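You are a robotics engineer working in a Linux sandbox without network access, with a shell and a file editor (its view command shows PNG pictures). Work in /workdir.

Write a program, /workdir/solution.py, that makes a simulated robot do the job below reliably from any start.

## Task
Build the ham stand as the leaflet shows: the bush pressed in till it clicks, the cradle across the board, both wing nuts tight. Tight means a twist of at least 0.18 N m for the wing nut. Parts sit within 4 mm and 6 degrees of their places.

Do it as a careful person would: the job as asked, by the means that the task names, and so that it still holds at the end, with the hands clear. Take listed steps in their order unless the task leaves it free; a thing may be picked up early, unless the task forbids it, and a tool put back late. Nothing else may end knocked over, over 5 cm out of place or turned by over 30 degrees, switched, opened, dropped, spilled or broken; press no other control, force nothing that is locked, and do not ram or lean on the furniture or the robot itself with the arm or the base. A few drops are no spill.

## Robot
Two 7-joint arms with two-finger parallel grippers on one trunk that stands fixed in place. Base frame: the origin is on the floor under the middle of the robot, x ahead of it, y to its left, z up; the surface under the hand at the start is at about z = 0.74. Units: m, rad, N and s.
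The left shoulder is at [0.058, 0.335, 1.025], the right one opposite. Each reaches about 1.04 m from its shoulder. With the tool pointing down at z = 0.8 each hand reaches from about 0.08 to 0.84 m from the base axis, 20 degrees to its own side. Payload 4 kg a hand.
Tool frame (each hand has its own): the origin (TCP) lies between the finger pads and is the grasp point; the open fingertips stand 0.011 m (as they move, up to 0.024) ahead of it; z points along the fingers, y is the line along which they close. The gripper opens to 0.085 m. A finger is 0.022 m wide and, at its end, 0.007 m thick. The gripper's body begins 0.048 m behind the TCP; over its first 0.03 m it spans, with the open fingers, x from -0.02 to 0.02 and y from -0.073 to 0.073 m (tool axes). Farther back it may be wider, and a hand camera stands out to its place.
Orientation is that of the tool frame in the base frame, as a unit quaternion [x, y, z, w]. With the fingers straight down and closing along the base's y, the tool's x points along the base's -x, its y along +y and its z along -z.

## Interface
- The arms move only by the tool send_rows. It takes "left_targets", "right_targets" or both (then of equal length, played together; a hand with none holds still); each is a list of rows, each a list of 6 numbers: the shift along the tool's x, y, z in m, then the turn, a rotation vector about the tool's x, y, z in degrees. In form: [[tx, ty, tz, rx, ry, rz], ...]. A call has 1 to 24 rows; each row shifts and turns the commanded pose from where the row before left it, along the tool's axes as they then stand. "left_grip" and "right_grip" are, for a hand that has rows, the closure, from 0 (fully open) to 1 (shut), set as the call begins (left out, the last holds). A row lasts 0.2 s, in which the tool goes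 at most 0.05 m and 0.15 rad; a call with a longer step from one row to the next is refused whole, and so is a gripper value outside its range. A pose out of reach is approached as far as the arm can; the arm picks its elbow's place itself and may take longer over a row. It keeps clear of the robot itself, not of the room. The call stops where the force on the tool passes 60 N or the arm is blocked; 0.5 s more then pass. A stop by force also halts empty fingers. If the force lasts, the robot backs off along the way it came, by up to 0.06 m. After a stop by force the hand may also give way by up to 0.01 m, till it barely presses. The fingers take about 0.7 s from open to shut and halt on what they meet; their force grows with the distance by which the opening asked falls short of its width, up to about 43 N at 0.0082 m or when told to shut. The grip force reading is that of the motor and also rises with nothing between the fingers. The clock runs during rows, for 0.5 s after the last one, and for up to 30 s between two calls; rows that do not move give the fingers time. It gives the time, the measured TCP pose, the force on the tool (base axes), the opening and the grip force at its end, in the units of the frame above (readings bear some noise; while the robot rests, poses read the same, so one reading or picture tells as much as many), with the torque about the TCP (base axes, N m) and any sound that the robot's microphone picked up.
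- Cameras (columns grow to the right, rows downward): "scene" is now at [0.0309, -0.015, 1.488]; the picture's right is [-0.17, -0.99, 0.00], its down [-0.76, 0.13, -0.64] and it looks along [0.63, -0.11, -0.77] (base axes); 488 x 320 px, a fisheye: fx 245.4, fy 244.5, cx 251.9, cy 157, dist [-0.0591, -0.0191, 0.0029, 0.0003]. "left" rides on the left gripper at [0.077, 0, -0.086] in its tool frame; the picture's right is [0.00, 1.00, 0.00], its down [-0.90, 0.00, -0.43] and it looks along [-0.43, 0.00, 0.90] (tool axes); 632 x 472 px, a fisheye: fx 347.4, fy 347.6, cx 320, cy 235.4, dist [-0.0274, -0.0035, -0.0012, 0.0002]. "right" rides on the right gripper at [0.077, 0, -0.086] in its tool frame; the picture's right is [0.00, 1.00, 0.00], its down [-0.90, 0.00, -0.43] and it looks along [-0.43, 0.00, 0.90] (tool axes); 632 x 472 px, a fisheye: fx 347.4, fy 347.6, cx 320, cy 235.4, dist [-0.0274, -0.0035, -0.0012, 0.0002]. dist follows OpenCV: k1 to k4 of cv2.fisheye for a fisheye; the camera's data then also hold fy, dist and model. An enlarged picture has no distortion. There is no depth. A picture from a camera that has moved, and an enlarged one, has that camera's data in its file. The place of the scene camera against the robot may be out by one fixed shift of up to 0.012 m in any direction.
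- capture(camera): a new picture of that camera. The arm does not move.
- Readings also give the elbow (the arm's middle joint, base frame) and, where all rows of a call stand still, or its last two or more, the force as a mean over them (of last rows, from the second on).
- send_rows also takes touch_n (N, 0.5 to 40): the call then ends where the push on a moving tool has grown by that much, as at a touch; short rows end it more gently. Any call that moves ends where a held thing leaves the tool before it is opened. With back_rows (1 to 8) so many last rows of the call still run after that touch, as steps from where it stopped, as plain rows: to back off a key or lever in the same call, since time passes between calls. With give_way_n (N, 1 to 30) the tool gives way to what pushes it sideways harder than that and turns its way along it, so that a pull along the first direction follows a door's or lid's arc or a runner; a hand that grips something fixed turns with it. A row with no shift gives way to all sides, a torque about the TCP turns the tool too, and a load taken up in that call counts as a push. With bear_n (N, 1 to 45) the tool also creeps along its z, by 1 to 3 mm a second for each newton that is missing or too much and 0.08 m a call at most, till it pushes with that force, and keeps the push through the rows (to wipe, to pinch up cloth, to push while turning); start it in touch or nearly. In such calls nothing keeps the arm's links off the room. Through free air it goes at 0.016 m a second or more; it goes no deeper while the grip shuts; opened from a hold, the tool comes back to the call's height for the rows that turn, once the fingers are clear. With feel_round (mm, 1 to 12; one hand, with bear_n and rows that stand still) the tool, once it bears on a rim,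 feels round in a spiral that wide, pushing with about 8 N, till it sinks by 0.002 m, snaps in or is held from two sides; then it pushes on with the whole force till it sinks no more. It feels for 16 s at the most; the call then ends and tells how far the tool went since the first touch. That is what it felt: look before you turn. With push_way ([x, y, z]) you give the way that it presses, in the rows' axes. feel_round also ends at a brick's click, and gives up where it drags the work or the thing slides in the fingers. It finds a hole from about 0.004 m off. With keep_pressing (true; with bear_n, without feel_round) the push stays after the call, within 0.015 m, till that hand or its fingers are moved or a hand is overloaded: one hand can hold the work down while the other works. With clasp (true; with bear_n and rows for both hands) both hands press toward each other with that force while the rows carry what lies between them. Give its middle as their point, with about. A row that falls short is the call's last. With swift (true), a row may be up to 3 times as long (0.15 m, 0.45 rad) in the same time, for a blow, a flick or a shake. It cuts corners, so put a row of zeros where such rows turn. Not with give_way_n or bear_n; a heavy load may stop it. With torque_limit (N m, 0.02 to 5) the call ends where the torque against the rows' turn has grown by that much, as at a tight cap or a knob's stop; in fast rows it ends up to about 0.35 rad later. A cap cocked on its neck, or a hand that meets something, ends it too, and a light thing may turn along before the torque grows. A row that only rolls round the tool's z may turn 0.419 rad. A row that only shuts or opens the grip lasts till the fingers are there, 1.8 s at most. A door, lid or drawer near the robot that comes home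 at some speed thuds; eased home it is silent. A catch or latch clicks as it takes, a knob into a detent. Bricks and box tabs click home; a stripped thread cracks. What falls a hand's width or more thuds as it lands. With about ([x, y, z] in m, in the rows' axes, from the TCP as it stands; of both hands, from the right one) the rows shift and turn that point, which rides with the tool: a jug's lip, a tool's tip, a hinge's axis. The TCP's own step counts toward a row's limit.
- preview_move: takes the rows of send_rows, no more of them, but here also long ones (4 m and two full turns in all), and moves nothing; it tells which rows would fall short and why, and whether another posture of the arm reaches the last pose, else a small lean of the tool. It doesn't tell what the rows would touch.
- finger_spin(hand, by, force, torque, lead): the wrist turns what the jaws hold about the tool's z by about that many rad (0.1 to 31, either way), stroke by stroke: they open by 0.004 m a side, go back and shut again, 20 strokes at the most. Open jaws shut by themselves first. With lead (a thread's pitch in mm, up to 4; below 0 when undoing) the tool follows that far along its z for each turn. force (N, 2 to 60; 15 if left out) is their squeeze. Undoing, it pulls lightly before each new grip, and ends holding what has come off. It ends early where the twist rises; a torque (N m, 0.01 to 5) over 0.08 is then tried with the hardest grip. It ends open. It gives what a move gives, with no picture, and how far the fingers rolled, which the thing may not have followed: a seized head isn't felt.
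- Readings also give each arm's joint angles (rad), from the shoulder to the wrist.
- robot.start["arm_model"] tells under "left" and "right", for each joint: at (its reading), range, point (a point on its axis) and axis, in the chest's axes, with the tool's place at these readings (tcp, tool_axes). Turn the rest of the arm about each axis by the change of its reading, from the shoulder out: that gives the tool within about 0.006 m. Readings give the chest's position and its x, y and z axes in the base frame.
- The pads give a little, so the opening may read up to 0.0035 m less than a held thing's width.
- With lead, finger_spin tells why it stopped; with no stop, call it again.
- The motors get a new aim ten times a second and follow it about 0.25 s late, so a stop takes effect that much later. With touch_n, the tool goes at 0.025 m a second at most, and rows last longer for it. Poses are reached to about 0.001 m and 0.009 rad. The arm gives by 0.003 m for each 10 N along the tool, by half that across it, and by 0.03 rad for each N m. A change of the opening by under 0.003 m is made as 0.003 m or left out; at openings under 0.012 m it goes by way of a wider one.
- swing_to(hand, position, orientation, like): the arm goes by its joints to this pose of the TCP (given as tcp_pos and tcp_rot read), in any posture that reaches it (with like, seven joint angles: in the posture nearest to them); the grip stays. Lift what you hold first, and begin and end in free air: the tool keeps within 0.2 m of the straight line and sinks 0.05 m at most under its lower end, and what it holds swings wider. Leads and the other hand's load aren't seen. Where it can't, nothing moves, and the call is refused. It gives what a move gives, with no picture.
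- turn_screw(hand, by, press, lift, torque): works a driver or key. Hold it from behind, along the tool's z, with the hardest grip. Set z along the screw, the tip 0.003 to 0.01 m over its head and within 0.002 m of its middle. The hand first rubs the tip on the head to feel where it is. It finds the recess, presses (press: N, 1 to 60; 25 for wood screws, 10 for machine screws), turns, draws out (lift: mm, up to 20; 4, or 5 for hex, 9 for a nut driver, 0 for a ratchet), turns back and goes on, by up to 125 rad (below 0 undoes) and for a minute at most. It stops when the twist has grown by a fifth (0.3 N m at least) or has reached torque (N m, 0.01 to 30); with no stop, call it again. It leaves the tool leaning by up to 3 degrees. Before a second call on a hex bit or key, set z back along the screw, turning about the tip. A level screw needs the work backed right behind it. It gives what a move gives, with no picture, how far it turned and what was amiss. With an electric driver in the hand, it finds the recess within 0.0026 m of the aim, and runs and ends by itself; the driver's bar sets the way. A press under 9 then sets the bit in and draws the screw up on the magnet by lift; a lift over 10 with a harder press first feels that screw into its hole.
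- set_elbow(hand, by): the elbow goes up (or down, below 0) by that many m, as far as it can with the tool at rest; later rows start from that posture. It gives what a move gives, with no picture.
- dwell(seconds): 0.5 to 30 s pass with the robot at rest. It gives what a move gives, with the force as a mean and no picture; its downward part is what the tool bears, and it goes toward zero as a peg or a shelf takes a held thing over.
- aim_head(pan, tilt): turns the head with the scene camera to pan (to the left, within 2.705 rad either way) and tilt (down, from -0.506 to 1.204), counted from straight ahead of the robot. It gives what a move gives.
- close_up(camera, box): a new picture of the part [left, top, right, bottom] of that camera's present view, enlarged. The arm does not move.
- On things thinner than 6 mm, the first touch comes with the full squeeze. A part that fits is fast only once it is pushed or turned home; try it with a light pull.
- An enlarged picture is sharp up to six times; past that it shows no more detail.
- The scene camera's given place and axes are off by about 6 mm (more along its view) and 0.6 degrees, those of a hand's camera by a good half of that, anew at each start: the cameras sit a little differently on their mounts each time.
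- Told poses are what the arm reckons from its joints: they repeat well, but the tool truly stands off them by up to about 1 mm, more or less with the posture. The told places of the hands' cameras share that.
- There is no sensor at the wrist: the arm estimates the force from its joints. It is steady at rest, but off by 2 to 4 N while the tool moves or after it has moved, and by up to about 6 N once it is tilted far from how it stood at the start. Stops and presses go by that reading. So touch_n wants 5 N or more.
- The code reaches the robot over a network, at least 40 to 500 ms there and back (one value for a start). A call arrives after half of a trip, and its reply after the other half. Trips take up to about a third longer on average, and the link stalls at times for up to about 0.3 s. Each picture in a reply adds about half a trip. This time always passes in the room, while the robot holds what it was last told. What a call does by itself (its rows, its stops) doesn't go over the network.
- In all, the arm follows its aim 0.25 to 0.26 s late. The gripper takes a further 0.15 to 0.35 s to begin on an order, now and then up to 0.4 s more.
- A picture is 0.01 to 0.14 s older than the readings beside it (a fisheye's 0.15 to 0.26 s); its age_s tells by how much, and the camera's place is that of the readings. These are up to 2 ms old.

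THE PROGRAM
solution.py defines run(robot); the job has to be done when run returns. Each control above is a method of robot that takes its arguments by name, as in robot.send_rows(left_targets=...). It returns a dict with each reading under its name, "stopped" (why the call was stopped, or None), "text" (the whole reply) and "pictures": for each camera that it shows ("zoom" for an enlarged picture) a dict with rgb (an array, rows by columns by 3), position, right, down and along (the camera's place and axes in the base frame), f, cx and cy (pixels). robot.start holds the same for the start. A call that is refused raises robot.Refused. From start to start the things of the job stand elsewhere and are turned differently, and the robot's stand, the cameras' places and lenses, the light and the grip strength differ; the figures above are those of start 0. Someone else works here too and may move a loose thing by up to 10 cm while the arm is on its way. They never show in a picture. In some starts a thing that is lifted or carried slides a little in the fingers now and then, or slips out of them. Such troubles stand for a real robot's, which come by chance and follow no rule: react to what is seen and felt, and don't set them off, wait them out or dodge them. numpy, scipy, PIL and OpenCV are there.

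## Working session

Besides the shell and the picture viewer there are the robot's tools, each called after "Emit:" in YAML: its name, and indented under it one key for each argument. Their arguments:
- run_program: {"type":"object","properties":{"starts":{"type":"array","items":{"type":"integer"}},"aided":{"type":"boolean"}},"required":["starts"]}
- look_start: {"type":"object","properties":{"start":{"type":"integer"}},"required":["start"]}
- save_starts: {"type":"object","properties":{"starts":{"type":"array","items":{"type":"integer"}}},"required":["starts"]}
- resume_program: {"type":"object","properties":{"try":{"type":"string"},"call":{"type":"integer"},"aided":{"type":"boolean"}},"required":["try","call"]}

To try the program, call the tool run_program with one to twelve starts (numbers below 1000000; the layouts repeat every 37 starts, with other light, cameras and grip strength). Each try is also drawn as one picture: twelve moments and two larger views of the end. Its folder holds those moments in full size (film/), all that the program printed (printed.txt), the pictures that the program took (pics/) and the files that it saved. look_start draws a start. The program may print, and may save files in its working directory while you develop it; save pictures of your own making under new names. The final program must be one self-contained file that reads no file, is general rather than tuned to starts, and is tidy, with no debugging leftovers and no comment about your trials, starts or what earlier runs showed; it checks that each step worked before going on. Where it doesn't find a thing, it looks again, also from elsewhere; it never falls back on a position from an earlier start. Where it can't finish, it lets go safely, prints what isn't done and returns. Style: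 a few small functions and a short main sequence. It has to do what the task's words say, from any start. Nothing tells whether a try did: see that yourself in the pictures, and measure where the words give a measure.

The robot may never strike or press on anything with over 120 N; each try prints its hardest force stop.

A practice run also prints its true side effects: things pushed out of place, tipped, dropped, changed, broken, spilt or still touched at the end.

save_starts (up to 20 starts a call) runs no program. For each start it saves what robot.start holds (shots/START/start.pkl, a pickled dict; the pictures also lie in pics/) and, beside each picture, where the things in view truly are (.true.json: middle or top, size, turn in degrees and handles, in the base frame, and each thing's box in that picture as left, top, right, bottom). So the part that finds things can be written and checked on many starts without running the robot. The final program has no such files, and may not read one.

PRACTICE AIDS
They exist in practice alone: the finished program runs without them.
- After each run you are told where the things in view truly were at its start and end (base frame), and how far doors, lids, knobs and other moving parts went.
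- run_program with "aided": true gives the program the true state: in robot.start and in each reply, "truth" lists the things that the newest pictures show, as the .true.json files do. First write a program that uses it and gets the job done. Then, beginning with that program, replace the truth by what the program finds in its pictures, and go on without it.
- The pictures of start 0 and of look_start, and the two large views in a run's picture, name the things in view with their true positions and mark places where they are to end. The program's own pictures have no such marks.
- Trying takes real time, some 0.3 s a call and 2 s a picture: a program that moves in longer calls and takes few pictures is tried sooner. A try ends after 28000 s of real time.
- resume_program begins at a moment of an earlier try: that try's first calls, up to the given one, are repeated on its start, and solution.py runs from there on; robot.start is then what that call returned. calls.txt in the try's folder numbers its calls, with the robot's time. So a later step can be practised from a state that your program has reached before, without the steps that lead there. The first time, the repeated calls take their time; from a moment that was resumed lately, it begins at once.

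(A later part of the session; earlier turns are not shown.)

```bash
cd /workdir; cat src/e_hand.py src/f_plan.py src/g_bench.py
```

```text
# ---------------------------------------------------------------- the things on the table

TABLE = 0.74


class Thing:
    """A thing of some kind at a pose; a part also has a seat on the board and the parts that bear it there."""

    def __init__(self, kind, seat=None, bearers=(), pose=None):
        self.kind, self.seat, self.bearers, self.pose = kind, seat, bearers, pose
        self.seated, self.fast, self.shunned = False, kind not in (BUSH, NUT), []

    @property
    def done(self):
        return self.seated and self.fast

    @property
    def points(self):
        return carry(self.pose, self.kind.solid.points)

    @property
    def middle(self):
        return carry(self.pose, self.kind.solid.middle)

    @property
    def shapes(self):
        return [] if self.pose is None else [(self.kind.solid, self.pose)]


class Relief:
    """The height of whatever stands on the table, to the millimetre."""

    CORNER, SHAPE = np.array([0.1, -0.9]), (1200, 1800)

    def __init__(self, things):
        shapes = [shape for thing in things for shape in thing.shapes]
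        self.blockers = [(solid, T) for solid, T in shapes if solid is not TRAY.solid]
        points = np.vstack([np.zeros((0, 3))] + [carry(T, solid.skin) for solid, T in shapes])
        points = points[np.argsort(points[:, 2])]
        self.maps = {0: np.full(self.SHAPE, TABLE, np.float32)}
        self.maps[0][self.cells(points)] = np.maximum(points[:, 2], TABLE)

    def cells(self, points):
        return tuple(np.clip((points[..., i] - self.CORNER[i]) / MM, 0, self.SHAPE[i] - 1).astype(np.int32) for i in (0, 1))

    def height(self, points, margin=1):
        """The greatest height within a margin (mm) of each point."""
        if margin not in self.maps:
            self.maps[margin] = cv2.dilate(self.maps[0], np.ones((2 * margin + 1,) * 2, np.uint8))
        return self.maps[margin][self.cells(points)]

    def room(self, poses, points, margin):
        """For each pose, how far the points that it carries stay above everything within the margin."""
        points = carry(poses.astype(np.float32), points.astype(np.float32))
        return (points[..., 2] - self.height(points, margin)).min(-1)


class Trouble(Exception):
    """A step did not go as it should, and some things may not be where they are thought to be."""

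    def __init__(self, what, *doubts):
        super().__init__(what)
        self.doubts = doubts


# ---------------------------------------------------------------- hands

CAMERA = shift(0.077, 0, -0.086) @ turn("y", -25.56) @ turn("z", 90)
DOWN = turn("y", 180)
EMPTY = 0.6 * MM
PLAIN_EXITS = list(product((0, 0.05), (0, 0.03, 0.07, 0.12, 0.18, 0.25), [0]))
ALL_EXITS = list(product((0, 0.02, 0.04, 0.09), (0, 0.05, 0.11, 0.19), (0, -0.08, 0.08)))
Station = namedtuple("Station", "pose angles toll")


def backed(T, distance):
    return T @ shift(z=-distance)


class Hand:
    """One arm with its gripper and camera. It keeps its measured pose and what it holds."""

    def __init__(self, robot, name):
        self.robot, self.name, start = robot, name, robot.start
        chest = shift(*start["chest position"])
        chest[:3, :3] = np.array(start["chest axes"]).T
        self.arm, self.lens, self.mount = Arm(start["arm_model"][name], chest), start["pictures"][name], CAMERA
        self.side = np.sign(self.arm.shoulder[1])
        self.home = shift(*self.arm.shoulder + [0.36, 0.1 * self.side, 0.06]) @ turn("z", 180) @ DOWN
        self.load, self.in_hand, self.origin, self.heard, self.refusals = None, None, None, "", []
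        self.stand, self.drift = self.home, np.eye(4)
        self.note(start)

    @property
    def fingers(self):
        return fingers(round(self.width / MM))

    @property
    def shapes(self):
        return [(self.fingers, self.pose), (BODY, self.pose)]

    def note(self, reply):
        """Takes in the readings."""
        rot, place, self.angles, self.width, self.force = (np.array(reply[f"{self.name}_{key}"]) for key in (
            "tcp_rot", "tcp_pos", "joint angles", "width", "wrist_force"))
        self.pose, self.reply = twist(np.r_[place, Rotation.from_quat(rot).as_rotvec()]), reply
        self.heard += "".join(line for line in reply["text"].splitlines() if line.startswith("heard"))
        if self.load:
            self.load.pose = self.pose @ self.in_hand
            if self.width < EMPTY or "left the tool" in str(reply.get("stopped")):
                raise Trouble(f"the {self.load.kind.name} slipped", self.load)

    def hold(self, pose):
        """Notes where the load is."""
        self.in_hand, self.load.pose = inv(self.pose) @ pose, pose

    def reached(self, T):
        return not self.reply["stopped"] and norm(spot(T) - spot(self.pose)) < 15 * MM

    def send(self, rows, **options):
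        options[self.name + "_targets"] = np.c_[np.array(rows)[:, :3], np.degrees(np.array(rows)[:, 3:])].tolist()
        self.note(self.robot.send_rows(**options))

    def glide(self, *poses, pace=30 * MM, **options):
        """Goes straight from pose to pose, by so much a row; gives whether it got there."""
        path = [self.pose]
        for A, B in zip((self.pose, *poses), poses):
            count = int(max(norm(spot(B) - spot(A)) / pace, swivel(A, B) / 7)) + 1
            path += [between(A, B, (step + 1) / count) for step in range(count)]
        for first in range(0, len(path) - 1, 24):
            leg = path[first:first + 25]
            self.send([untwist(inv(a) @ b) for a, b in zip(leg, leg[1:])], **options)
            if not self.reached(leg[-1]):
                return False
        return True

    def go(self, *poses, **options):
        if not self.glide(*poses, **options):
            raise Trouble(f"the {self.name} arm was held up")

    def roll(self, degrees, pace, **options):
        count = int(abs(degrees) / pace) + 1
        self.send([np.radians([0, 0, 0, 0, 0, degrees / count])] * count, **options)

    def open(self, opening):
        """Sets the opening, in millimetres."""
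        if abs(self.width / MM - opening) > 1.5 or not opening:
            self.send([np.zeros(6)], **{self.name + "_grip": float(max(0, 1 - opening / 85.3))})

    def settle(self):
        self.note(self.robot.dwell(seconds=0.5))

    def hull(self):
        """Points on the hand and its load, in the tool frame."""
        load = carry(self.in_hand, self.load.kind.solid.points[::4]) if self.load else np.zeros((0, 3))
        return np.vstack([self.fingers.points[::2], BODY_SKIN, load])

    def can_glide(self, A, B, relief, near, least=-np.inf):
        """Whether the straight way is in reach and no tighter than its ends, of which the last has some room."""
        path = np.array([between(A, B, part) for part in np.linspace(0, 1, 12)])
        room = relief.room(path, self.hull(), 3)
        angles, cost = self.arm.posture(path[:0:-1], near)
        free = room[-1] > least and room.min() >= min(room[[0, -1]].min(), 5 * MM) - 1e-4
        return free and np.isfinite(cost) and np.abs(angles - near).max() < 1.5

    def can_swing(self, first, last, relief):
        part = np.linspace(0, 1, 40)[:, None]
        path, a, b = self.arm.tool_pose(first.angles + part * (last.angles - first.angles)), spot(first.pose), spot(last.pose)
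        path[:, :3, 3] += (1 - part) * (a - spot(path[0])) + part * (b - spot(path[-1]))
        stray, sinks = norm(spot(path) - a - part * (b - a), axis=1).max(), min(a[2], b[2]) - path[:, 2, 3].min()
        return stray < 0.19 and sinks < 0.045 and relief.room(path, self.hull(), 20).min() > 20 * MM

    def withdrawn(self, T, height):
        """The pose raised, and drawn towards the shoulder as far as the arm's length asks."""
        way = spot(backed(raised(T, height), self.arm.lengths[2])) - self.arm.shoulder
        excess = norm(way[:2]) - np.sqrt(max(0.71 ** 2 - way[2] ** 2, 0))
        return shift(*-way[:2] / norm(way[:2]) * np.clip(excess, 0, height), height) @ T

    @cached_property
    def stations(self):
        """Easy postures high over the table, to swing by."""
        places = self.arm.shoulder + np.array([[0.3, 0.08, -0.05], [0.32, -0.1, -0.05]]) * [1, self.side, 1]
        trunks = self.arm.postures(np.array([at(place, DOWN) for place in places]))[0][:, 2, :4]
        wrists = [(0, 1.3), (0, 0.6), *product((-1.5, 1.5), (-1, -0.45, 0.45, 1))]
        angles = np.array([np.r_[trunk, wrist, roll] for trunk, wrist, roll in product(trunks, wrists, (-2, 0, 2))])
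        return [Station(T, q, 0) for T, q in zip(self.arm.tool_pose(angles), angles)]

    def exits(self, T, angles, relief, moves, toll=0):
        """Stations with room to swing that are a straight way off a pose: back, up and to the side."""
        poses = [shift(y=aside) @ self.withdrawn(backed(T, back), up) for back, up, aside in moves]
        return [Station(P, self.arm.posture([P], angles)[0] if i else angles, toll + 0.8 * bool(i) + 7 * norm(spot(P) - spot(T)))
                for i, (P, room) in enumerate(zip(poses, relief.room(np.array(poses), self.hull(), 20)))
                if room > 21 * MM and (not i or self.can_glide(T, P, relief, angles))]

    def route(self, starts, goals, relief):
        """The quickest chain of swings from a start to a goal, as its stations; empty where there is none."""
        def time(a, b):
            return 2 + 3 * np.abs(a.angles - b.angles).max() + b.toll

        stations = goals + self.stations + starts
        ahead = [0] * len(goals) + [min(time(a, goal) for goal in goals) for a in stations[len(goals):]]
        heap, done = [(a.toll, a.toll, [i]) for i, a in enumerate(starts, len(stations) - len(starts))], set()
        for _ in range(1500):
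            if not heap:
                break
            _, spent, way = heapq.heappop(heap)
            leg = [stations[i] for i in way[-2:]]
            if way[-1] in done or len(leg) > 1 and (self.refused(*leg) or not self.can_swing(*leg, relief)):
                continue
            if way[-1] < len(goals):
                return [stations[i] for i in way]
            done.add(way[-1])
            for i, b in enumerate(goals + self.stations):
                heapq.heappush(heap, (spent + time(leg[-1], b) + ahead[i], spent + time(leg[-1], b), way + [i]))
        return []

    def refused(self, a, b):
        return any(np.abs(np.r_[a.angles, b.angles] - swing).max() < 0.3 for swing in self.refusals)

    def travel(self, T, relief, then=()):
        """Goes through free air to a pose, in a posture that also suits those that follow; gives whether it could."""
        self.stand, self.drift = T, np.eye(4)
        for _ in range(12):
            postures = self.arm.choices([T, *then], self.angles)
            if postures and np.abs(postures[0][0] - self.angles).max() < 0.7 and self.can_glide(self.pose, T, relief, self.angles):
                self.go(T)
                return True
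            for moves in (PLAIN_EXITS, ALL_EXITS):
                goals = [goal for angles, cost in postures for goal in self.exits(T, angles, relief, moves, 3 * cost)]
                way = goals and self.route(self.exits(self.pose, self.angles, relief, moves), goals, relief)
                if way:
                    break
            else:
                trace("noway", len(goals), len(postures))
                return False
            self.approach(way[0].pose)
            if all(self.swing(station) for station in way[1:]):
                self.approach(T)
                return True
        return False

    def approach(self, T):
        if norm(spot(T) - spot(self.pose)) > 3 * MM:
            self.go(T)

    def reach(self, T, relief, then=()):
        if not self.travel(T, relief, then):
            raise Trouble(f"the {self.name} arm finds no free way")

    def park(self, relief):
        """Goes aside with the fingers down, turned as the wrist likes it."""
        poses = np.array([self.home @ turn("z", yaw) for yaw in range(0, 360, 30)])
        angles, cost = self.arm.postures(poses)
        self.reach(poses[(cost + np.abs(angles - self.angles).max(2)).min(1).argmin()], relief)

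    def swing(self, station):
        """Goes to a station by the joints; gives whether the robot took the order."""
        trace("swing", self.name, self.angles, station.angles)
        try:
            self.note(self.robot.swing_to(hand=self.name, position=spot(station.pose).tolist(), like=station.angles.tolist(),
                                          orientation=Rotation.from_matrix(station.pose[:3, :3]).as_quat().tolist()))
        except self.robot.Refused:
            self.refusals.append(np.r_[self.angles, station.angles])
            return False
        if not self.reached(station.pose):
            raise Trouble(f"the {self.name} arm was held up")
        return True

    def view(self, points, blockers=(), widest=330):
        """An enlarged picture round some points, in which the fingers and other shapes may be in the way."""
        self.settle()
        picture = close_up(self.robot, self.name, self.lens, carry(inv(self.pose @ self.mount), points), widest)
        self.pose = at(spot(self.pose), camera_pose(picture) @ inv(CAMERA))
        return View(picture, self.drift @ self.pose @ self.mount, [(self.fingers, self.pose), (PALM, self.pose), *blockers])

    def calibrate(self):
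        """Finds how the camera sits on the hand from where it sees the finger pads."""
        views, pads = [], []
        for opening in (21, 76):
            self.open(opening)
            self.settle()
            pads.append(pad_sides(self.width / MM))
            corners = carry(inv(CAMERA), pads[-1].points)
            views.append(View(close_up(self.robot, self.name, self.lens, corners, 330, 30), np.eye(4)))
        T, match, _ = fit(views, pads, inv(CAMERA), freedom(3, 0.3))
        if match > 0.6:
            self.mount = inv(T)
        return match


def camera_pose(picture):
    T = shift(*picture["position"])
    T[:3, :3] = Rotation.from_matrix(np.array([picture[axis] for axis in ("right", "down", "along")]).T).as_matrix()
    return T


def close_up(robot, camera, lens, points, widest, border=12):
    """The camera's enlarged picture round points that are given in its own frame."""
    aside = norm(points[:, :2], axis=1, keepdims=True) + 1e-9
    off_axis = np.arctan2(aside, points[:, 2:])
    pixels = lens["f"] * points[:, :2] / aside * off_axis * (1 + lens["dist"][0] * off_axis ** 2) + [lens["cx"], lens["cy"]]
    size = np.array(lens["rgb"].shape[1::-1])
    low, high = np.clip(pixels.min(0), 0, size), np.clip(pixels.max(0), 0, size)
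    side = np.clip((high - low).max() + 2 * border, size[0] / 6, min(widest, size[1]))
    corner = np.clip((low + high - side) / 2, 0, size - side)
    return robot.close_up(camera=camera, box=np.r_[corner, corner + side].astype(int).tolist())["pictures"]["zoom"]


# ---------------------------------------------------------------- choosing grips

STANDOFF, LIFT = 50 * MM, 35 * MM


def clearance(relief, tools, width):
    """What it costs in nearness to other things to open, come in and close at these tool poses (inf: a collision)."""
    points = np.vstack([fingers(opening).points for opening in (width, opening_for(width))])
    points = points[(points[:, 2] > 0) | (np.arange(len(points)) % 3 == 0)]
    cost = np.full(len(tools), np.inf)
    free = np.flatnonzero(relief.room(tools, points[::9], 1) > -MM)
    for hull, margin, least in ((BODY_SKIN, 9, 7 * MM), (points, 1, -MM)):
        for distance in (0, STANDOFF):
            free = free[relief.room(backed(tools[free], distance), hull, margin) > least]
    cost[free] = np.clip(1 - relief.room(tools[free], points, 3) / (3.5 * MM), 0, 1.2) * 1.5
    return cost


def tool_costs(hand, tools, widths, relief, rise=LIFT, lean=50):
    """How awkward it is for a hand to take or leave something at each of some tool poses (inf: impossible)."""
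    tilt = np.degrees(np.arccos(np.clip(-tools[..., 2, 2], -1, 1)))
    cost = (tilt / lean) ** 2
    wrist = spot(backed(tools, hand.arm.lengths[2]))
    cost[(tilt > 95) | (norm(wrist - hand.arm.shoulder, axis=-1) > 0.75) | (wrist[..., 0] < 0.24)] = np.inf
    for width in np.unique(widths):
        some = np.isfinite(cost) & (widths == width)
        cost[some] += clearance(relief, tools[some], width)
    some = np.isfinite(cost)
    stages = (tools[some], raised(tools[some], rise), backed(tools[some], STANDOFF))
    cost[some] += np.max([hand.arm.postures(stage)[1] for stage in stages], 0).min(1)
    return cost


def grip_costs(hands, kind, poses, *more):
    """For each hand and grip, how awkward it is with the part at the best of some poses, and that pose."""
    grips, widths, dislike = kind.grips
    costs = np.array([tool_costs(hand, poses[:, None] @ grips, widths, *more) for hand in hands])
    return costs.min(1) + dislike, poses[costs.argmin(1)]


Move = namedtuple("Move", "hand thing grip source goal seats")


def plan(bench, thing, seats=True):
    """The next move of a part on the cheapest way to its seat, directly or by stops on the table; or else to any stop."""
    kind, hands, relief = thing.kind, bench.hands, bench.relief(thing, *bench.hands)
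    taking, sources = grip_costs(hands, kind, thing.pose @ kind.twins, relief)
    for hand, tool in thing.shunned:
        tools = sources[hands.index(hand)] @ kind.grips[0]
        taking[hands.index(hand)] += 4 * np.exp(-norm(tools[:, :3, 1:3] - tool[:3, 1:3], axis=(1, 2)) / 0.4)
    ends = [grip_costs(hands, kind, bench.board.pose @ thing.seat @ kind.seatings, relief, kind.rise, kind.lean)]
    if not seats or (taking + ends[0][0]).min() > 9:
        ends += [grip_costs(hands, kind, stop @ kind.twins, relief) for stop in stops_for(kind, bench.board, relief)]
    putting = np.array([costs for costs, _ in ends])
    left = np.r_[0, np.full(len(ends) - 1, np.inf)]
    for _ in range(3):
        onward = (putting + left[:, None, None]).min(0)
        left[1:] = (putting[1:] + onward).min((1, 2)) + 5
    total = taking + putting + (left if seats else np.r_[np.inf, np.zeros(len(ends) - 1)])[:, None, None]
    end, h, grip = np.unravel_index(total.argmin(), total.shape)
    trace("plan", kind.name, hands[h].name, kind.grips[1][grip], grip, end == 0, total.min(), angle((sources[h, grip] @ kind.grips[0][grip])[:3, 2], -UP), angle((ends[end][1][h, grip] @ kind.grips[0][grip])[:3, 2], -UP))
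    return Move(hands[h], thing, grip, sources[h, grip], ends[end][1][h, grip], end == 0) if np.isfinite(total.min()) else None


def next_move(bench, thing):
    """The next move of a part or, where no hand gets at it, one that takes a loose neighbour out of the way."""
    points = thinned(carry(thing.pose, thing.kind.solid.points), 60)[:, None, :2]
    gaps = {part: norm(points - carry(part.pose, part.kind.solid.points)[:, :2], axis=2).min()
            for part in bench.parts if part.pose is not None and not part.seated and part is not thing}
    for part in [thing] + sorted((part for part in gaps if gaps[part] < 50 * MM), key=gaps.get):
        move = plan(bench, part, seats=part is thing)
        if move:
            return move
    raise Trouble(f"no hand can bring the {thing.kind.name} to its place")


def stops_for(kind, board, relief):
    """Free places in front of the board to put a part down in, in every way that it can lie."""
    sides = np.clip([0.03, -0.04, 0.1], board.pose[1, 3] - 0.13, board.pose[1, 3] + 0.13)
    stops = [shift(board.pose[0, 3] - 0.15, y, TABLE) @ lay for y in sides for lay in kind.lays(30)]
    room = relief.room(np.array(stops), kind.solid.points[::4], 15)
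    return [stop for stop, free in zip(stops, room > -0.5 * MM) if free]


# ---------------------------------------------------------------- the bench

def parts_in_order():
    """The parts in the leaflet's order, each with its seat on the board and the places on other parts that bear it."""
    def place(x, y, z, yaw=0):
        return shift(x * MM, y * MM, z * MM) @ turn("z", yaw)

    bush = Thing(BUSH, place(0, -125, -14))
    uprights = [Thing(UPRIGHT, place(42, 135, -16, 180)), Thing(UPRIGHT, place(-42, 135, -16))]
    grooves = [(upright, np.array([5, 0, 156]) * MM) for upright in uprights]
    studs = [(upright, np.array([-3, 0, 232]) * MM) for upright in uprights]
    return [Thing(DISH, place(0, 10, -6.5)), bush, Thing(CRADLE, place(0, -125, -8), [(bush, 23 * MM * UP)]), *uprights,
            Thing(BRACE, place(0, 135, 80), grooves), Thing(SADDLE, place(0, 135, 140), studs),
            *(Thing(SLEEVE, place(x, 135, 166), [stud]) for x, stud in zip((45, -45), studs)),
            Thing(BAR, place(0, 135, 196), studs),
            *(Thing(NUT, place(x, 135, 209.8), [stud]) for x, stud in zip((45, -45), studs))]


class Bench:
    """The robot's hands and all that it knows to be on the table."""

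    def __init__(self, robot):
        self.robot, self.hands = robot, [Hand(robot, "left"), Hand(robot, "right")]
        self.board, self.trays, self.parts = Thing(BOARD), [Thing(TRAY), Thing(TRAY)], parts_in_order()
        self.leaflet, self.holder = Thing(LEAFLET), Thing(HOLDER)
        self.things = [self.board, *self.trays, self.leaflet, self.holder, *self.parts]
        self.doubts, self.mishaps = [], 0

    @property
    def undone(self):
        return [part for part in self.parts if not part.done]

    def relief(self, *left_out):
        """The relief of all things and hands but some; a hand's load is left out with it."""
        left_out += tuple(hand.load for hand in self.hands if hand in left_out)
        return Relief([thing for thing in self.things + self.hands if thing not in left_out])

    def other(self, hand):
        return self.hands[hand is self.hands[0]]

    def shift_board(self, pose):
        for part in self.parts:
            if part.seated:
                part.pose = pose @ inv(self.board.pose) @ part.pose
        self.board.pose = pose

    def make_way(self, hand):
        """Takes the other hand aside."""
        other = self.other(hand)
        if norm(spot(other.pose) - spot(other.home)) > 0.02:
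            other.park(self.relief(other))
```

```bash
cd /workdir; cat src/h_skills.py
```

```text
# ---------------------------------------------------------------- looking closely

FROM_ABOVE = [(0, 0.3, 0), (12, 0.3, 0.4), (24, 0.3, 1.4), (36, 0.3, 3.2)]
FROM_ASIDE = [(55, 0.24, 0), (67, 0.24, 0.2), (45, 0.29, 0.8), (58, 0.3, 0.8), (70, 0.3, 1), (35, 0.34, 2)]


def vantage(bench, hands, points, stands):
    """Brings the handiest camera to a free view of some points; gives its hand, or None where none gets there.

    A stand is a tilt from straight above, a distance and how little it is liked.
    """
    relief, poses, dislikes, choices = bench.relief(*hands), [], [], []
    for (tilt, distance, dislike), bearing in product(stands, range(0, 360, 20)):
        eye = shift(*points.mean(0)) @ turn("z", bearing) @ turn("x", tilt) @ DOWN @ shift(z=-distance)
        blind = np.mean([hidden(thinned(points, 40), carry(eye, [side, 0, 0]), relief.blockers) for side in (-0.06, 0.06)])
        poses += [eye @ turn("z", roll) @ turn("y", 13) @ shift(*-spot(CAMERA)) for roll in range(0, 360, 30)]
        dislikes += [dislike + 12 * blind] * 12
    poses = np.array(poses)
    hull = np.vstack([fingers(85).points[::4], BODY_SKIN])
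    room = [relief.room(raised(poses @ shift(y=side), 10 * MM), hull, 20) for side in (-0.06, 0, 0.06)]
    dislikes = np.where(room[1] > 35 * MM, dislikes + 2 * np.sum(np.less(room, 20 * MM), 0), np.inf) + 4 * np.abs(poses[:, 2, 1])
    for hand in hands:
        angles, cost = hand.arm.postures(poses)
        cost = (cost + 0.4 * np.abs(angles - hand.angles).max(2)).min(1) + dislikes
        if len(hands) == 1:
            cost[((poses @ CAMERA)[:, 1, 3] - points[:, 1].mean()) * hand.side < 0.1] = np.inf
        choices += [(cost[i], hand, poses[i]) for i in np.argsort(cost)[:4] if np.isfinite(cost[i])]
    for cost, hand, T in sorted(choices, key=lambda choice: choice[0]):
        trace("vantage", hand.name, cost, spot(T @ CAMERA) - points.mean(0), T[:3, 0])
        if len(hands) > 1:
            bench.make_way(hand)
        hand.open(85)
        if hand.travel(T, bench.relief(hand)):
            return hand
    return None


def look(hand, points, relief, views=()):
    """Makes up a pair of pictures of some points, from either side of the hand's stand."""
    views, step = list(views), max(35 * MM, 0.25 * norm(spot(hand.stand @ hand.mount) - points.mean(0)))
    first = 1 if carry(inv(hand.stand), spot(hand.pose))[1] > -step / 2 else -1
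    for side, up in ((1, 10), (-1, 10), (1, 35), (-1, 35), (-0.7, 0), (0.7, 0), (0, 0), (0, 40)):
        T = hand.withdrawn(hand.stand @ shift(y=first * side * step), up * MM)
        apart = all(norm(spot(T @ hand.mount) - spot(view.pose)) > 0.68 * step for view in views)
        if len(views) < 2 and apart and hand.can_glide(hand.pose, T, relief, hand.angles, 6 * MM):
            hand.approach(T)
            views.append(hand.view(points, relief.blockers))
    return views or [hand.view(points, relief.blockers)]


def measure(views, kind, guess, relief, play):
    """Fits a part that lies about there to some views: level on the ground, else level, else in any way."""
    pivot, level = guess[:3, :3] @ kind.solid.middle, kind.levelled(guess)[0]
    ray = carry(guess, kind.solid.middle) - np.mean([spot(view.pose) for view in views], 0)
    lowered = shift(*-hover(kind, level, relief) * ray / min(ray[2], -0.5 * norm(ray))) @ level
    ways = [(lowered, (play, play, 0.3), (0.05, 0.05, play), 0), (level, (play, play, 4), (0.05, 0.05, play), 0.04),
            (guess, play, 2 * play, 0.22)]
    best, lead = None, -1
    for start, mm, degrees, doubt in ways:
        if lead < 0.97 - doubt:
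            found = fit(views, kind.solid, start, freedom(mm, degrees, pivot=pivot))
            if found[1] - doubt > lead:
                best, lead = found, found[1] - doubt
    trace("measure", views, kind.solid, *best[:2], guess)
    return best


def identify(views, kind, guess, relief):
    """Measures a part, in another way round than guessed where the views clearly speak for that."""
    first, *others = (measure(views, kind, pose, relief, 4) for pose in kind.lookalikes(guess))
    return max([first] + [other for other in others if outweighs(other, first)], key=lambda found: found.evidence)


def outweighs(one, other):
    return one.evidence > other.evidence + 0.1 * abs(other.evidence) + 3


def hover(kind, T, relief):
    """How far the foot of a part is over the ground."""
    points = carry(T, kind.solid.skin)
    foot = points[points[:, 2] < points[:, 2].min() + 2 * MM]
    return foot[:, 2].min() - np.percentile(relief.height(foot), 30)


def examine(bench, hand, thing):
    """Measures from close by where a part is; gives the pictures."""
    views = look(hand, thing.points, bench.relief(hand))
    T, match, _ = identify(views, thing.kind, thing.pose, bench.relief(thing, *bench.hands))
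    if match < SEEN:
        raise Trouble(f"the {thing.kind.name} is not where it was", thing)
    thing.pose = T
    return views


SEEN = 0.55


def find_load(hand, views, blur):
    """Finds a hand's load in some views, where it was gripped or where it has slid to."""
    kind, guess = hand.load.kind, hand.pose @ hand.in_hand
    gripped, slid = (fit(views, kind.solid, guess, freedom(np.hypot((mm, 0.3, mm), blur), (0.4, degrees, 0.4), hand.pose,
                                                           spot(hand.pose) - spot(guess)), tries)
                     for mm, degrees, tries in ((1, 1.2, 3), (4, 8, 6)))
    best = slid if outweighs(slid, gripped) else gripped
    trace("load", views, kind.solid, *best[:2], guess, gripped[1:], slid[1:])
    if best.match < SEEN:
        raise Trouble(f"the {kind.name} is not in the fingers as it was")
    return best.pose


def check_load(hand):
    """Measures with its own camera how the part sits in a hand."""
    points = hand.load.points
    hand.hold(find_load(hand, [hand.view(points[points[:, 2] < hand.pose[2, 3] + 20 * MM], widest=420)], 0.3))


# ---------------------------------------------------------------- taking and putting

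def pick(bench, move):
    """Comes over a part, looks where it lies, grips and lifts it; gives whether the grip still suited."""
    hand, thing = move.hand, move.thing
    G, width = (column[move.grip] for column in thing.kind.grips[:2])
    thing.pose, T = move.source, move.source @ G
    thing.shunned.append((hand, T))
    bench.make_way(hand)
    hand.open(opening_for(width))
    hand.reach(backed(T, STANDOFF), bench.relief(hand), [T, raised(T, LIFT)])
    examine(bench, hand, thing)
    tools = np.array([raised(thing.pose @ G, lift * MM) for lift in (0, 0.5, 1, 1.5)])
    tools = tools[np.isfinite(clearance(bench.relief(hand, thing), tools, width))]
    if not len(tools) or swivel(thing.pose, move.source) > 20:
        return False
    hand.reach(backed(tools[0], 25 * MM), bench.relief(hand), tools[:1])
    if not hand.glide(tools[0], pace=5 * MM, touch_n=9):
        raise Trouble(f"something is in the way to the {thing.kind.name}", thing)
    hand.open(0)
    trace("gripped", hand.width / MM, width, six(inv(thing.pose @ G) @ hand.pose), hand.force)
    if not max((width - 5) * MM, EMPTY) < hand.width < (width + 2) * MM:
        release(hand)
        raise Trouble(f"the fingers missed the {thing.kind.name}", thing)
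    off = untwist(inv(hand.pose) @ thing.pose @ G) * [1, 0, 1, 0, 1, 0]
    hand.load, hand.in_hand, hand.origin = thing, twist(off) @ inv(G), thing.pose
    hand.go(raised(hand.pose, LIFT), pace=12 * MM)
    return True


def release(hand):
    hand.load = None
    hand.open(opening_for(round(hand.width / MM) + 1))
    hand.go(backed(hand.pose, STANDOFF), pace=15 * MM)


def lower(hand, level, force, pace=2 * MM):
    """Lowers the load straight down to a level or till it is borne; gives how far over that level it stays."""
    hand.glide(raised(hand.pose, level - hand.load.pose[2, 3]), pace=pace, touch_n=force)
    return hand.load.pose[2, 3] - level


def set_down(bench, hand, pose):
    T = pose @ inv(hand.in_hand)
    hand.reach(raised(T, LIFT), bench.relief(hand), [T, backed(T, STANDOFF)])
    check_load(hand)
    hand.go(raised(pose @ inv(hand.in_hand), 4 * MM), pace=12 * MM)
    lower(hand, pose[2, 3] - 1.5 * MM, 6)
    release(hand)


def put_aside(bench, hand):
    """Puts a load on the table or back where it lay, feeling for the touch, however it may sit in the fingers."""
    kind, relief = hand.load.kind, bench.relief(*bench.hands)
    poses = np.array([stop @ twin for stop in stops_for(kind, bench.board, relief) for twin in kind.twins] + [hand.origin])
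    tools = poses @ inv(hand.in_hand)
    for i in [*np.argsort(tool_costs(hand, tools, round(hand.width / MM), relief))[:3], -1]:
        bench.make_way(hand)
        if hand.travel(raised(tools[i], LIFT), bench.relief(hand), [tools[i]]):
            lower(hand, poses[i, 2, 3] - 10 * MM, 6, 4 * MM)
            return release(hand)
    raise Trouble(f"there is nowhere to put the {kind.name}")


# ---------------------------------------------------------------- fitting

def lower_part(kind):
    return kind.solid.points[kind.solid.points[:, 2] < 70 * MM]


def find_seat(bench, thing, views):
    """Measures the board, or the parts that are to bear this one, and gives the seat's pose."""
    board = bench.board
    if not thing.bearers:
        tie = freedom((5, 5, 1.5), (0.05, 0.05, 1.5), pivot=board.pose[:3, :3] @ spot(thing.seat))
        T, match, _ = fit(views, BOARD.solid, board.pose, tie)
        trace("board", views, board.kind.solid, T, match, board.pose)
        if match < SEEN:
            raise Trouble("the board is not where it was", board)
        bench.shift_board(at([*spot(T)[:2], board.pose[2, 3]], levelled(T, STANDING)))
        return T @ thing.seat
    for bearer, mark in thing.bearers:
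        tie = freedom((3, 3, 1.5), 0.7, pivot=bearer.pose[:3, :3] @ mark)
        T, match, _ = fit(views, bearer.kind.solid, bearer.pose, tie)
        trace("bearer", views, bearer.kind.solid, T, match, bearer.pose)
        if match < SEEN:
            raise Trouble(f"the {bearer.kind.name} is not where it was", bearer)
        bearer.pose = T
    seen = np.array([carry(bearer.pose, mark) for bearer, mark in thing.bearers])
    drawn = np.array([carry(board.pose @ bearer.seat, mark) for bearer, mark in thing.bearers])
    trace("span", norm(seen[-1] - seen[0]) / MM, (seen - drawn) / MM)
    yaw = heading(seen[-1] - seen[0]) - heading(drawn[-1] - drawn[0])
    return shift(*seen.mean(0)) @ turn("z", yaw) @ shift(*-drawn.mean(0)) @ board.pose @ thing.seat


def sight(bench, hand):
    """Has the free hand measure the load and its seat in the same pictures; gives the seat's pose."""
    thing, eye = hand.load, bench.other(hand)
    seat, foot = bench.board.pose @ thing.seat, lower_part(thing.kind)
    points = np.vstack([carry(thing.pose, foot), carry(raised(seat, thing.kind.depth / 2), foot)])
    if not vantage(bench, [eye], points, FROM_ASIDE):
        raise Trouble(f"no camera gets to see the place of the {thing.kind.name}")
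    views = look(eye, np.vstack([points, square(spot(seat), 35 * MM)]), bench.relief(eye))
    T = find_load(hand, views, 1.8)
    eye.drift = shift(*spot(hand.pose) - spot(T @ inv(hand.in_hand)))
    hand.hold(eye.drift @ T)
    for view in views:
        view.pose = eye.drift @ view.pose
    return find_seat(bench, thing, views)


def square(centre, half):
    return centre + np.array(list(product((-half, half), (-half, half), (0,))))


def poise(hand, pose):
    """Brings the load to a pose, and again from a little above while its foot is off to the side."""
    T = pose @ inv(hand.in_hand)
    hand.glide(raised(T, max(hand.pose[2, 3] - T[2, 3], 0) + 2 * MM), T, pace=5 * MM, touch_n=12)
    for _ in range(3):
        miss = spot(pose) - spot(hand.load.pose)
        trace("poise", six(inv(pose) @ hand.load.pose))
        if norm(miss[:2]) < 0.4 * MM or hand.reply["stopped"]:
            return
        T = shift(*0.6 * miss) @ hand.pose
        hand.go(raised(T, 3 * MM), T, pace=2 * MM)


def peck(hand, seat, tries):
    """Lowers the load into the mouth of its seat, each time where that most likely is after the misses so far."""
    spots = spot(seat) + np.array(list(product(np.arange(-2.4, 2.5, 0.15), np.arange(-2.4, 2.5, 0.15), [0]))) * MM
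    likely = 1 / (1 + (norm(spots - spot(seat), axis=1) / (0.8 * MM)) ** 2)
    mouth = seat[2, 3] + hand.load.kind.depth
    for _ in range(tries):
        poise(hand, at(np.r_[spots[likely.argmax(), :2], mouth + 2.5 * MM], seat))
        left = lower(hand, mouth - 7 * MM, 6)
        trace("peck", (spots[likely.argmax()] - spot(seat)) / MM, six(inv(seat) @ hand.load.pose), hand.force, hand.reply["stopped"])
        if left < 3.5 * MM:
            return True
        likely *= 1 - 0.7 * np.exp(-(norm((spots - spot(hand.load.pose))[:, :2], axis=1) / (0.6 * MM)) ** 3)
        hand.go(raised(hand.pose, 5 * MM))
    return False


def insert(bench, hand, twin):
    """Brings the load down into its seat and gives the seat's pose."""
    kind = hand.load.kind
    for tries in (4, 10, 16):
        check_load(hand)
        seat = sight(bench, hand) @ twin
        if peck(hand, seat, tries):
            if kind.depth > 15 * MM:
                lower(hand, seat[2, 3] + 4 * MM, 14, 5 * MM)
                trace("slide", six(inv(seat) @ hand.load.pose), hand.force, hand.reply["stopped"])
            lower(hand, seat[2, 3] - 3 * MM, 9)
            trace("down", six(inv(seat) @ hand.load.pose), hand.force, hand.reply["stopped"])
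            return seat
        hand.go(raised(seat @ inv(hand.in_hand), kind.rise))
    raise Trouble(f"the {kind.name} does not go in")


def seat_part(bench, hand, pose):
    """Carries the load to its seat, lets it go there and has the other hand look whether it sits."""
    thing, eye, T = hand.load, bench.other(hand), pose @ inv(hand.in_hand)
    hand.reach(raised(T, thing.kind.rise), bench.relief(hand), [T, backed(T, STANDOFF)])
    hand.heard = ""
    seat = insert(bench, hand, inv(bench.board.pose @ thing.seat) @ pose)
    release(hand)
    views = look(eye, carry(seat, thing.kind.solid.points), bench.relief(eye))
    T, match, _ = fit(views, thing.kind.solid, thing.pose, freedom((1.5, 1.5, 4), 1.5))
    trace("seated", views, thing.kind.solid, T, match, seat)
    if match < SEEN or not sits(thing.kind, T, seat):
        raise Trouble(f"the {thing.kind.name} is not in its seat", thing)
    thing.pose, thing.seated, thing.fast = T, True, thing.fast or thing.kind is BUSH and "snap" in hand.heard


def sits(kind, T, seat):
    """Whether a part is in a seat; the bush may still stand proud of it."""
    off = carry(T, kind.solid.middle) - carry(seat, kind.solid.middle)
    return norm(off[:2]) < 4 * MM and -(7 if kind is NUT else 3) * MM < off[2] < (8 if kind is BUSH else 3) * MM and min(
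        kind.skew(T, seat @ seating) for seating in kind.seatings) < (16 if kind is NUT else 5)


# ---------------------------------------------------------------- making fast

def press_home(bench, bush):
    """Presses on the bush with the shut fingertips, harder each time, till it snaps in."""
    top = carry(bush.pose, [0, 0, BUSH.solid.high[2]])
    hand, T = upright_over(bench, top, 0)
    bench.make_way(hand)
    hand.open(0)
    hand.reach(raised(T, 10 * MM), bench.relief(hand), [T])
    hand.heard = ""
    hand.glide(raised(T, -5 * MM), pace=2 * MM, touch_n=6)
    for force in (15, 25, 35, 45):
        if "snap" not in hand.heard:
            hand.send(np.zeros((10, 6)), bear_n=force, push_way=(-UP @ T[:3, :3]).tolist())
            trace("press", force, (spot(hand.pose) - spot(T)) / MM, hand.force, hand.reply["stopped"])
    hand.glide(raised(hand.pose, STANDOFF))
    if "snap" not in hand.heard:
        raise Trouble("the bush does not click", bush)
    bush.pose, bush.fast = at([*spot(bush.pose)[:2], (bench.board.pose @ bush.seat)[2, 3]], bush.pose), True


def upright_over(bench, point, opening):
    """The hand and tool pose that bring the fingertips to a point most nearly from above, the wrist's roll midway."""
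    choices = []
    for hand, tilt in product(bench.hands, range(0, 26, 3)):
        T = shift(*point) @ turn(np.cross(point - hand.arm.shoulder, UP), tilt) @ DOWN @ shift(z=-fingertip(opening * MM))
        poses = np.array([T @ turn("z", roll) for roll in range(0, 360, 10)])
        angles, cost = hand.arm.postures(poses)
        cost = (np.maximum(cost, hand.arm.postures(backed(poses, LIFT))[1]) + 3 * np.abs(angles[..., 6])).min(1)
        choices.append((cost.min() + (tilt / 10) ** 2, hand, poses[cost.argmin()]))
    return min(choices, key=lambda choice: choice[0])[1:]


FORK, FORK_DEPTH, FORK_PLAY, STROKE, TWIST = 21, 8 * MM, 33, 122, 0.3


def rolled(A, B):
    """How far B is turned against A round A's z."""
    return heading((inv(A) @ B)[:3, 0])


def follow_nut(nut, views, mm, degrees):
    T, match, _ = fit(views, NUT.solid, nut.pose, freedom(mm, (0.3, 0.3, degrees)))
    trace("nut", views, NUT.solid, T, match, nut.pose)
    if match < SEEN:
        raise Trouble("the wing nut is not to be seen on its stud", nut)
    nut.pose = T


def stroke(hand, nut, midway):
    """Sets the jaws over a nut's wings like a fork and turns it on; gives whether its twist stopped them."""
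    T = at(carry(nut.pose, FORK_DEPTH * UP) - fingertip(FORK * MM) * midway[:3, 2], midway)
    start = (rolled(T, nut.pose) + STROKE) % 180 - STROKE
    hand.roll(start - rolled(T, hand.pose), 20)
    hand.go(backed(T, 18 * MM) @ turn("z", start), T @ turn("z", start), pace=9 * MM, touch_n=9)
    hand.roll(STROKE - start, 10.5, torque_limit=TWIST)
    stopped, end = hand.reply["stopped"], rolled(T, hand.pose)
    trace("stroke", start, end, stopped, hand.reply[hand.name + "_moment"] @ hand.pose[:3, 2], hand.width / MM, hand.force)
    for _ in range(2 if stopped else 0):
        hand.roll(end - 25 - rolled(T, hand.pose), 10)
    hand.stand = backed(at(spot(T), hand.pose), LIFT)
    hand.go(hand.stand)
    nut.pose = at(spot(nut.pose), turn("z", -max(end - start - FORK_PLAY - 10 * bool(stopped), 0)) @ nut.pose)
    return "torque" in str(stopped)


def screw_down(bench, nut):
    """Turns a nut till its twist stops two strokes running, and looks whether it is down on the bar."""
    hand, midway = upright_over(bench, carry(nut.pose, FORK_DEPTH * UP), FORK)
    bench.make_way(hand)
    hand.open(FORK)
    hand.reach(backed(midway, LIFT), bench.relief(hand), [midway @ turn("z", roll) for roll in np.linspace(-STROKE, STROKE, 11)])
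    points, stops = square(carry(nut.pose, FORK_DEPTH * UP), 22 * MM), 0
    follow_nut(nut, look(hand, points, bench.relief(hand)), (4, 4, 2), 25)
    hand.go(hand.stand)
    for _ in range(18):
        stops = stops + 1 if stroke(hand, nut, midway) else 0
        if stops == 2:
            break
        follow_nut(nut, [hand.view(points, bench.relief(hand).blockers)], (1.5, 1.5, 1), 12)
    views, bar = look(hand, points, bench.relief(hand)), next(part for part in bench.parts if part.kind is BAR)
    follow_nut(nut, views, 1.5, 12)
    T, match, _ = fit(views, BAR.solid, bar.pose, freedom(2, 0.5))
    gap = nut.pose[2, 3] - carry(T, BAR.solid.middle)[2] - 4 * MM
    trace("bar", views, BAR.solid, T, match, bar.pose, gap / MM)
    if stops < 2 or gap > 2 * MM:
        raise Trouble("the wing nut is not tight")
    nut.fast = True
```

```bash
cd /workdir; cat src/i_survey.py src/j_main.py exp/dev.py exp/r1.py tools/res.sh tools/lg.sh
```

```text
# ---------------------------------------------------------------- finding things

def head_view(robot, points):
    """The scene camera's enlarged picture round some points."""
    lens = robot.capture(camera="scene")["pictures"]["scene"]
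    eye = camera_pose(lens)
    return View(close_up(robot, "scene", lens, carry(inv(eye), points), 300, 0), eye)


def find_big(robot, kind, places):
    """Looks for a big thing with the scene camera, at one place after another; gives its pose or None."""
    for x, y in places:
        centre = np.array([x, y, TABLE])
        robot.aim_head(pan=float(np.arctan2(y, x) / 2), tilt=0.7 if kind is LEAFLET else 0.85)
        view = head_view(robot, np.vstack([square(centre, 0.3), centre + UP * (0.35 if kind is LEAFLET else 0)]))
        worth, T = spy(Chart(view, centre, 0.2 + kind.solid.size / 2, 3 * MM), kind, kind.lays(4), 6, 8)[0]
        trace("big", [view], kind.solid, T, worth, T)
        if worth > 0.5:
            ray = carry(T, kind.solid.middle) - spot(view.pose)
            return shift(*ray / ray[2] * (kind.rests[0][2, 3] + TABLE - T[2, 3])) @ levelled(T, STANDING)
    return None


def find_furniture(bench):
    """Finds the board, the trays at its ends and the leaflet behind it."""
    pose = find_big(bench.robot, BOARD, [(0.65, 0.07), (0.65, -0.15), (0.65, 0.25), (0.5, 0), (0.8, 0)])
    if pose is None:
        raise Trouble("the board is not to be seen")
    if bench.board.pose is None or norm(spot(pose) - spot(bench.board.pose)) > 15 * MM or swivel(pose, bench.board.pose) > 4:
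        bench.shift_board(pose)
    x, y = spot(pose)[:2]
    for tray, side in zip(bench.trays, (0.33, -0.33)):
        tray.pose = find_big(bench.robot, TRAY, [(x - 0.05, y + side), (x - 0.05, y + 1.4 * side)])
    bench.leaflet.pose = find_big(bench.robot, LEAFLET, [(x + 0.25, y + side) for side in (0, 0.2, -0.2)])


def refit_flat(hand, thing, view):
    """Betters the pose of the board or a tray from a wide view."""
    T, match, _ = fit([view], thing.kind.solid, thing.pose, freedom((10, 10, 0.01), (0.002, 0.002, 2)))
    trace("flat", [view], thing.kind.solid, T, match, thing.pose)
    return T if match > SEEN else thing.pose


def confirm(hand, kind, guess, relief):
    """Makes sure of a sighting in a closer picture and in one from aside; gives the pose or None."""
    points = carry(guess, kind.solid.points)
    views = [hand.view(points, relief.blockers)]
    T, match, _ = identify(views, kind, guess, relief)
    trace("cand", kind.name, match, views[0].tint(kind, T), carry(T, kind.solid.middle) / MM)
    if match < SURE or views[0].tint(kind, T) < 0.4:
        return None
    views = look(hand, points, relief, views)
    T, match, _ = identify(views, kind, T, relief)
    trace("ground", match, hover(kind, T, relief) / MM)
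    return T if match > SURE and -5 * MM < hover(kind, T, relief) < 15 * MM else None


SURE = 0.65


def survey(bench, hand, centre, wanted):
    """Looks for the wanted things round a place, the big ones first."""
    view = hand.view(square(centre, 0.2), widest=420)
    for tray in bench.trays:
        if tray.pose is not None and norm(spot(tray.pose) - centre) < 0.05:
            tray.pose = refit_flat(hand, tray, view)
    chart = Chart(view, centre, 0.27, 1.2 * MM)
    on_board = norm((carry(inv(bench.board.pose), centre) / [0.22, 0.3, 1])[:2]) < 1
    for kind in sorted({thing.kind for thing in wanted}, key=lambda kind: -kind.solid.size):
        lays = [raised(T, height * MM) for T in kind.lays(np.clip(0.4 / kind.solid.size, 3, 15))
                for height in (6, 27)[:1 + on_board]]
        doubts = 0
        for worth, guess in spy(chart, kind, lays, 10, 3, known_parts(bench)):
            missing = [thing for thing in wanted if thing.kind is kind and thing.pose is None]
            trace("worth", kind.name, worth, spot(guess) / MM) if missing and (worth > 0.4 or not doubts) else None
            if not missing or worth < 0.5 or doubts == 3:
                break
            if view.sample(view.cover(known_parts(bench)), view.pixels(kind.top(guess))[None]).mean() < 0.4:
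                missing[0].pose = confirm(hand, kind, guess, bench.relief(hand))
                doubts += missing[0].pose is None


def known_parts(bench):
    return [shape for thing in bench.parts + [bench.holder] for shape in thing.shapes]


def find_parts(bench, wanted, places):
    """Looks for things at some places, and then all over the table, the nearest places first."""
    middle = spot(bench.board.pose)
    grid = [middle + [x, y, 0] for x, y in product((-0.15, 0.02, 0.19), np.arange(-0.6, 0.7, 0.2))]
    grid.sort(key=lambda point: min(norm(point - place) for place in places[-1:]))
    for place in places + grid:
        if all(thing.pose is not None for thing in wanted if thing.seat is not None):
            return
        centre = np.r_[place[:2], TABLE]
        hand = vantage(bench, bench.hands, square(centre + 30 * MM * UP, 0.08), FROM_ABOVE)
        if hand:
            survey(bench, hand, centre, [thing for thing in wanted if thing.pose is None])


def find_again(bench, thing):
    """Looks anew at a thing that is in doubt, and searches for it if it has gone."""
    if thing is bench.board:
        for hand in bench.hands:
            hand.park(bench.relief(hand))
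        return find_furniture(bench)
    middle, hand = thing.middle, vantage(bench, bench.hands, thing.points, FROM_ASIDE)
    views = look(hand, thing.points, bench.relief(hand)) if hand else []
    found = views and identify(views, thing.kind, thing.pose, bench.relief(thing, *bench.hands))
    if found and found.match > SURE:
        thing.pose = found.pose
        near = norm(thing.middle - carry(bench.board.pose @ thing.seat, thing.kind.solid.middle)) < 12 * MM
        thing.seated = near and sits(thing.kind, thing.pose, find_seat(bench, thing, views))
    else:
        thing.pose, thing.seated = None, False
        find_parts(bench, [thing], [middle])


# ---------------------------------------------------------------- the job

def take_stock(bench):
    """Tunes the hands' cameras and finds everything on the table."""
    for hand in bench.hands:
        hand.park(bench.relief(hand))
        hand.calibrate()
    find_furniture(bench)
    find_parts(bench, bench.parts + [bench.holder], [spot(tray.pose) for tray in bench.trays if tray.pose is not None])
    cradle = next(part for part in bench.parts if part.kind is CRADLE)
    if bench.holder.pose is None and cradle.pose is not None and cradle.pose[2, 2] > 0.9:
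        bench.holder.pose = cradle.pose @ shift(z=-MM)


def advance(bench, part):
    """Does the next thing that a part needs."""
    if part.pose is None:
        find_parts(bench, [part], [spot(bench.board.pose)])
    if part.pose is None:
        raise Trouble(f"the {part.kind.name} is not to be seen")
    if part.seated:
        return (press_home if part.kind is BUSH else screw_down)(bench, part)
    move = next_move(bench, part)
    if pick(bench, move):
        (seat_part if move.seats else set_down)(bench, move.hand, move.goal)
        move.thing.shunned.clear()


def let_go(bench):
    """Empties the hands and takes them up from the things."""
    for hand in bench.hands:
        thing, hand.load = hand.load, None
        if thing:
            hand.open(0)
            hand.load = thing if hand.width > EMPTY else None
        if hand.load:
            put_aside(bench, hand)
        if bench.relief(hand).room(hand.pose[None], hand.hull(), 10)[0] < 10 * MM:
            hand.glide(backed(hand.pose, STANDOFF), pace=15 * MM, touch_n=12)


def attempt(bench, step, *arguments):
    """Runs a step; notes the things that a mishap in it leaves in doubt."""
    try:
        step(bench, *arguments)
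    except (Trouble, bench.robot.Refused) as trouble:
        print(f"Mishap: {trouble}.")
        trace("TROUBLE", trouble)
        bench.doubts += [thing for thing in getattr(trouble, "doubts", ()) if thing not in bench.doubts]
        bench.mishaps += 1


def next_step(bench):
    """Clears up after a mishap, or else goes on with the first part that is not done."""
    let_go(bench)
    if bench.doubts:
        find_again(bench, bench.doubts.pop(0))
    else:
        advance(bench, bench.undone[0])


def build(bench):
    for _ in range(100):
        if bench.undone and bench.mishaps < 25:
            attempt(bench, next_step)


# ================= development harness (never in the final program)
import pickle, os, time, traceback
np.set_printoptions(suppress=True, linewidth=160, precision=2)
LOG = open('log.txt', 'w'); COUNT = [0, 0.0]; NPIC = [0]
def log(*a): print('[%d %.0fs]' % tuple(COUNT), *[('%.2f' % x if isinstance(x, float) else x) for x in a], file=LOG, flush=True)
def six(T):
    u = untwist(T); return np.round(np.r_[u[:3] * 1000, np.degrees(u[3:])], 2)
def trace(tag, *a):
    if a and isinstance(a[0], list) and a[0] and isinstance(a[0][0], View):
        views, solid, T, match, guess = a[:5]
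        NPIC[0] += 1; ims = []
        for v in views:
            im = v.rgb.copy(); e = Edges(v, solid, T)
            for p, g in zip(e.origin, e.found(T)):
                cv2.circle(im, (int(p[0] * 16), int(p[1] * 16)), 18, (0, 255, 0) if g > .6 else (255, 0, 0), -1, cv2.LINE_AA, 4)
            ims.append(cv2.resize(im, (632, 632)))
        cv2.imwrite('v%03d_%s.jpg' % (NPIC[0], tag), np.hstack(ims)[..., ::-1])
        names = {id(k.solid): k.name for k in globals().values() if isinstance(k, Kind)}
        pickle.dump(dict(tag=tag, kind=names.get(id(solid)), T=T, guess=guess, match=match, views=[dict(jpg=cv2.imencode('.png', v.rgb)[1], f=v.f, centre=v.centre, pose=v.pose,
            blockers=[(names.get(id(s), 'body' if s is PALM else 'BODY' if s is BODY else round(2 * (s.high[1] * 1000 - 36))), P) for s, P in v.blockers]) for v in views]), open('v%03d.pkl' % NPIC[0], 'wb'))
        m = solid.middle
        log('v%03d' % NPIC[0], tag, names.get(id(solid)), 'match %.2f' % match, 'moved', (carry(T, m) - carry(guess, m)) * 1000, six(T @ inv(guess))[3:], 'at', np.round(spot(T) * 1000, 1), *a[5:])
    else:
        log(tag, *a)
class Proxy:
    def __init__(s, robot): s.r = robot; s.start = robot.start; s.Refused = robot.Refused
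    def __getattr__(s, name):
        def call(**k):
            try: r = getattr(s.r, name)(**k)
            except s.r.Refused as e:
                log('REFUSED', name, str(e)[:300]); raise
            COUNT[0] += 1; COUNT[1] = r.get('clock', COUNT[1])
            snd = [l for l in r['text'].split('\n') if 'sound' in l.lower() or 'heard' in l.lower()]
            if snd: log('   SOUND', snd)
            if r.get('stopped') and 'as much as was asked' not in r['stopped']: log('   STOP', name, r['stopped'])
            return r
        return call
def save_state(bench, tag):
    hs = [dict(mount=h.mount, stand=h.stand, drift=h.drift, pose=h.pose, angles=h.angles, width=h.width, load=bench.parts.index(h.load) if h.load else None, in_hand=h.in_hand) for h in bench.hands]
    pickle.dump(dict(start=bench.first, count=list(COUNT), hands=hs, things=[(t.pose, t.seated, t.fast) for t in bench.things]), open('state_%d.pkl' % COUNT[0], 'wb'))
    log('STATE', tag)
def load_state(robot, path):
    st = pickle.load(open(path, 'rb')); now = robot.start; robot.start = st['start']
    bench = Bench(robot); bench.first = st['start']; COUNT[:] = st['count']
    now = robot.dwell(seconds=0.5)
    for h, s in zip(bench.hands, st['hands']):
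        h.mount = s['mount']; h.stand = s.get('stand'); h.drift = s.get('drift', np.eye(4)); h.in_hand = s['in_hand']; h.load = None if s['load'] is None else bench.parts[s['load']]; h.note(now)
    for t, (p, f, *g) in zip(bench.things, st['things']): t.pose, t.seated, t.fast = p, f, g[0] if g else t.fast or f
    return bench
RESUME = None
_advance = advance
def advance(bench, part):
    save_state(bench, part.kind.name); return _advance(bench, part)
def run(robot):
    robot = Proxy(robot)
    try:
        if RESUME: bench = load_state(robot, RESUME)
        else:
            bench = Bench(robot); bench.first = robot.start; take_stock(bench)
        build(bench)
        for hand in bench.hands: hand.park(bench.relief(hand))
        log('DONE', [p.kind.name for p in bench.parts if not (p.seated and p.fast)])
    except Exception:
        log(traceback.format_exc())
#!/bin/bash
# res.sh RUN CALL [harness]: build solution.py resuming from a state (no args: from the start)
cd /workdir
if [ -n "$1" ] && [ "$1" != "-" ]; then d=$(ls -d /workdir/runs/$1* | tail -1); echo "RESUME='$d/state_$2.pkl'" > exp/_resume.py; else echo "RESUME=None" > exp/_resume.py; fi
tools/b.sh ${3:-exp/r1.py} exp/_resume.py
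#!/bin/bash
# lg.sh RUN [from-call]: short log
d=$(ls -d /workdir/runs/$1* | tail -1)
awk -v from=${2:-0} '{ if (match($0,/^\[[0-9]+/)) c=substr($0,2,RLENGTH-1)+0; if (c>=from) print }' $d/log.txt | sed 's/\(\.[0-9][0-9]\)[0-9]*/\1/g; s/  */ /g; s/stopped in row.*asked.*/touch/' | sed "s/np.float32//g; s/np.float64//g" | grep -v "poise\|route" | cut -c1-${3:-150}
```

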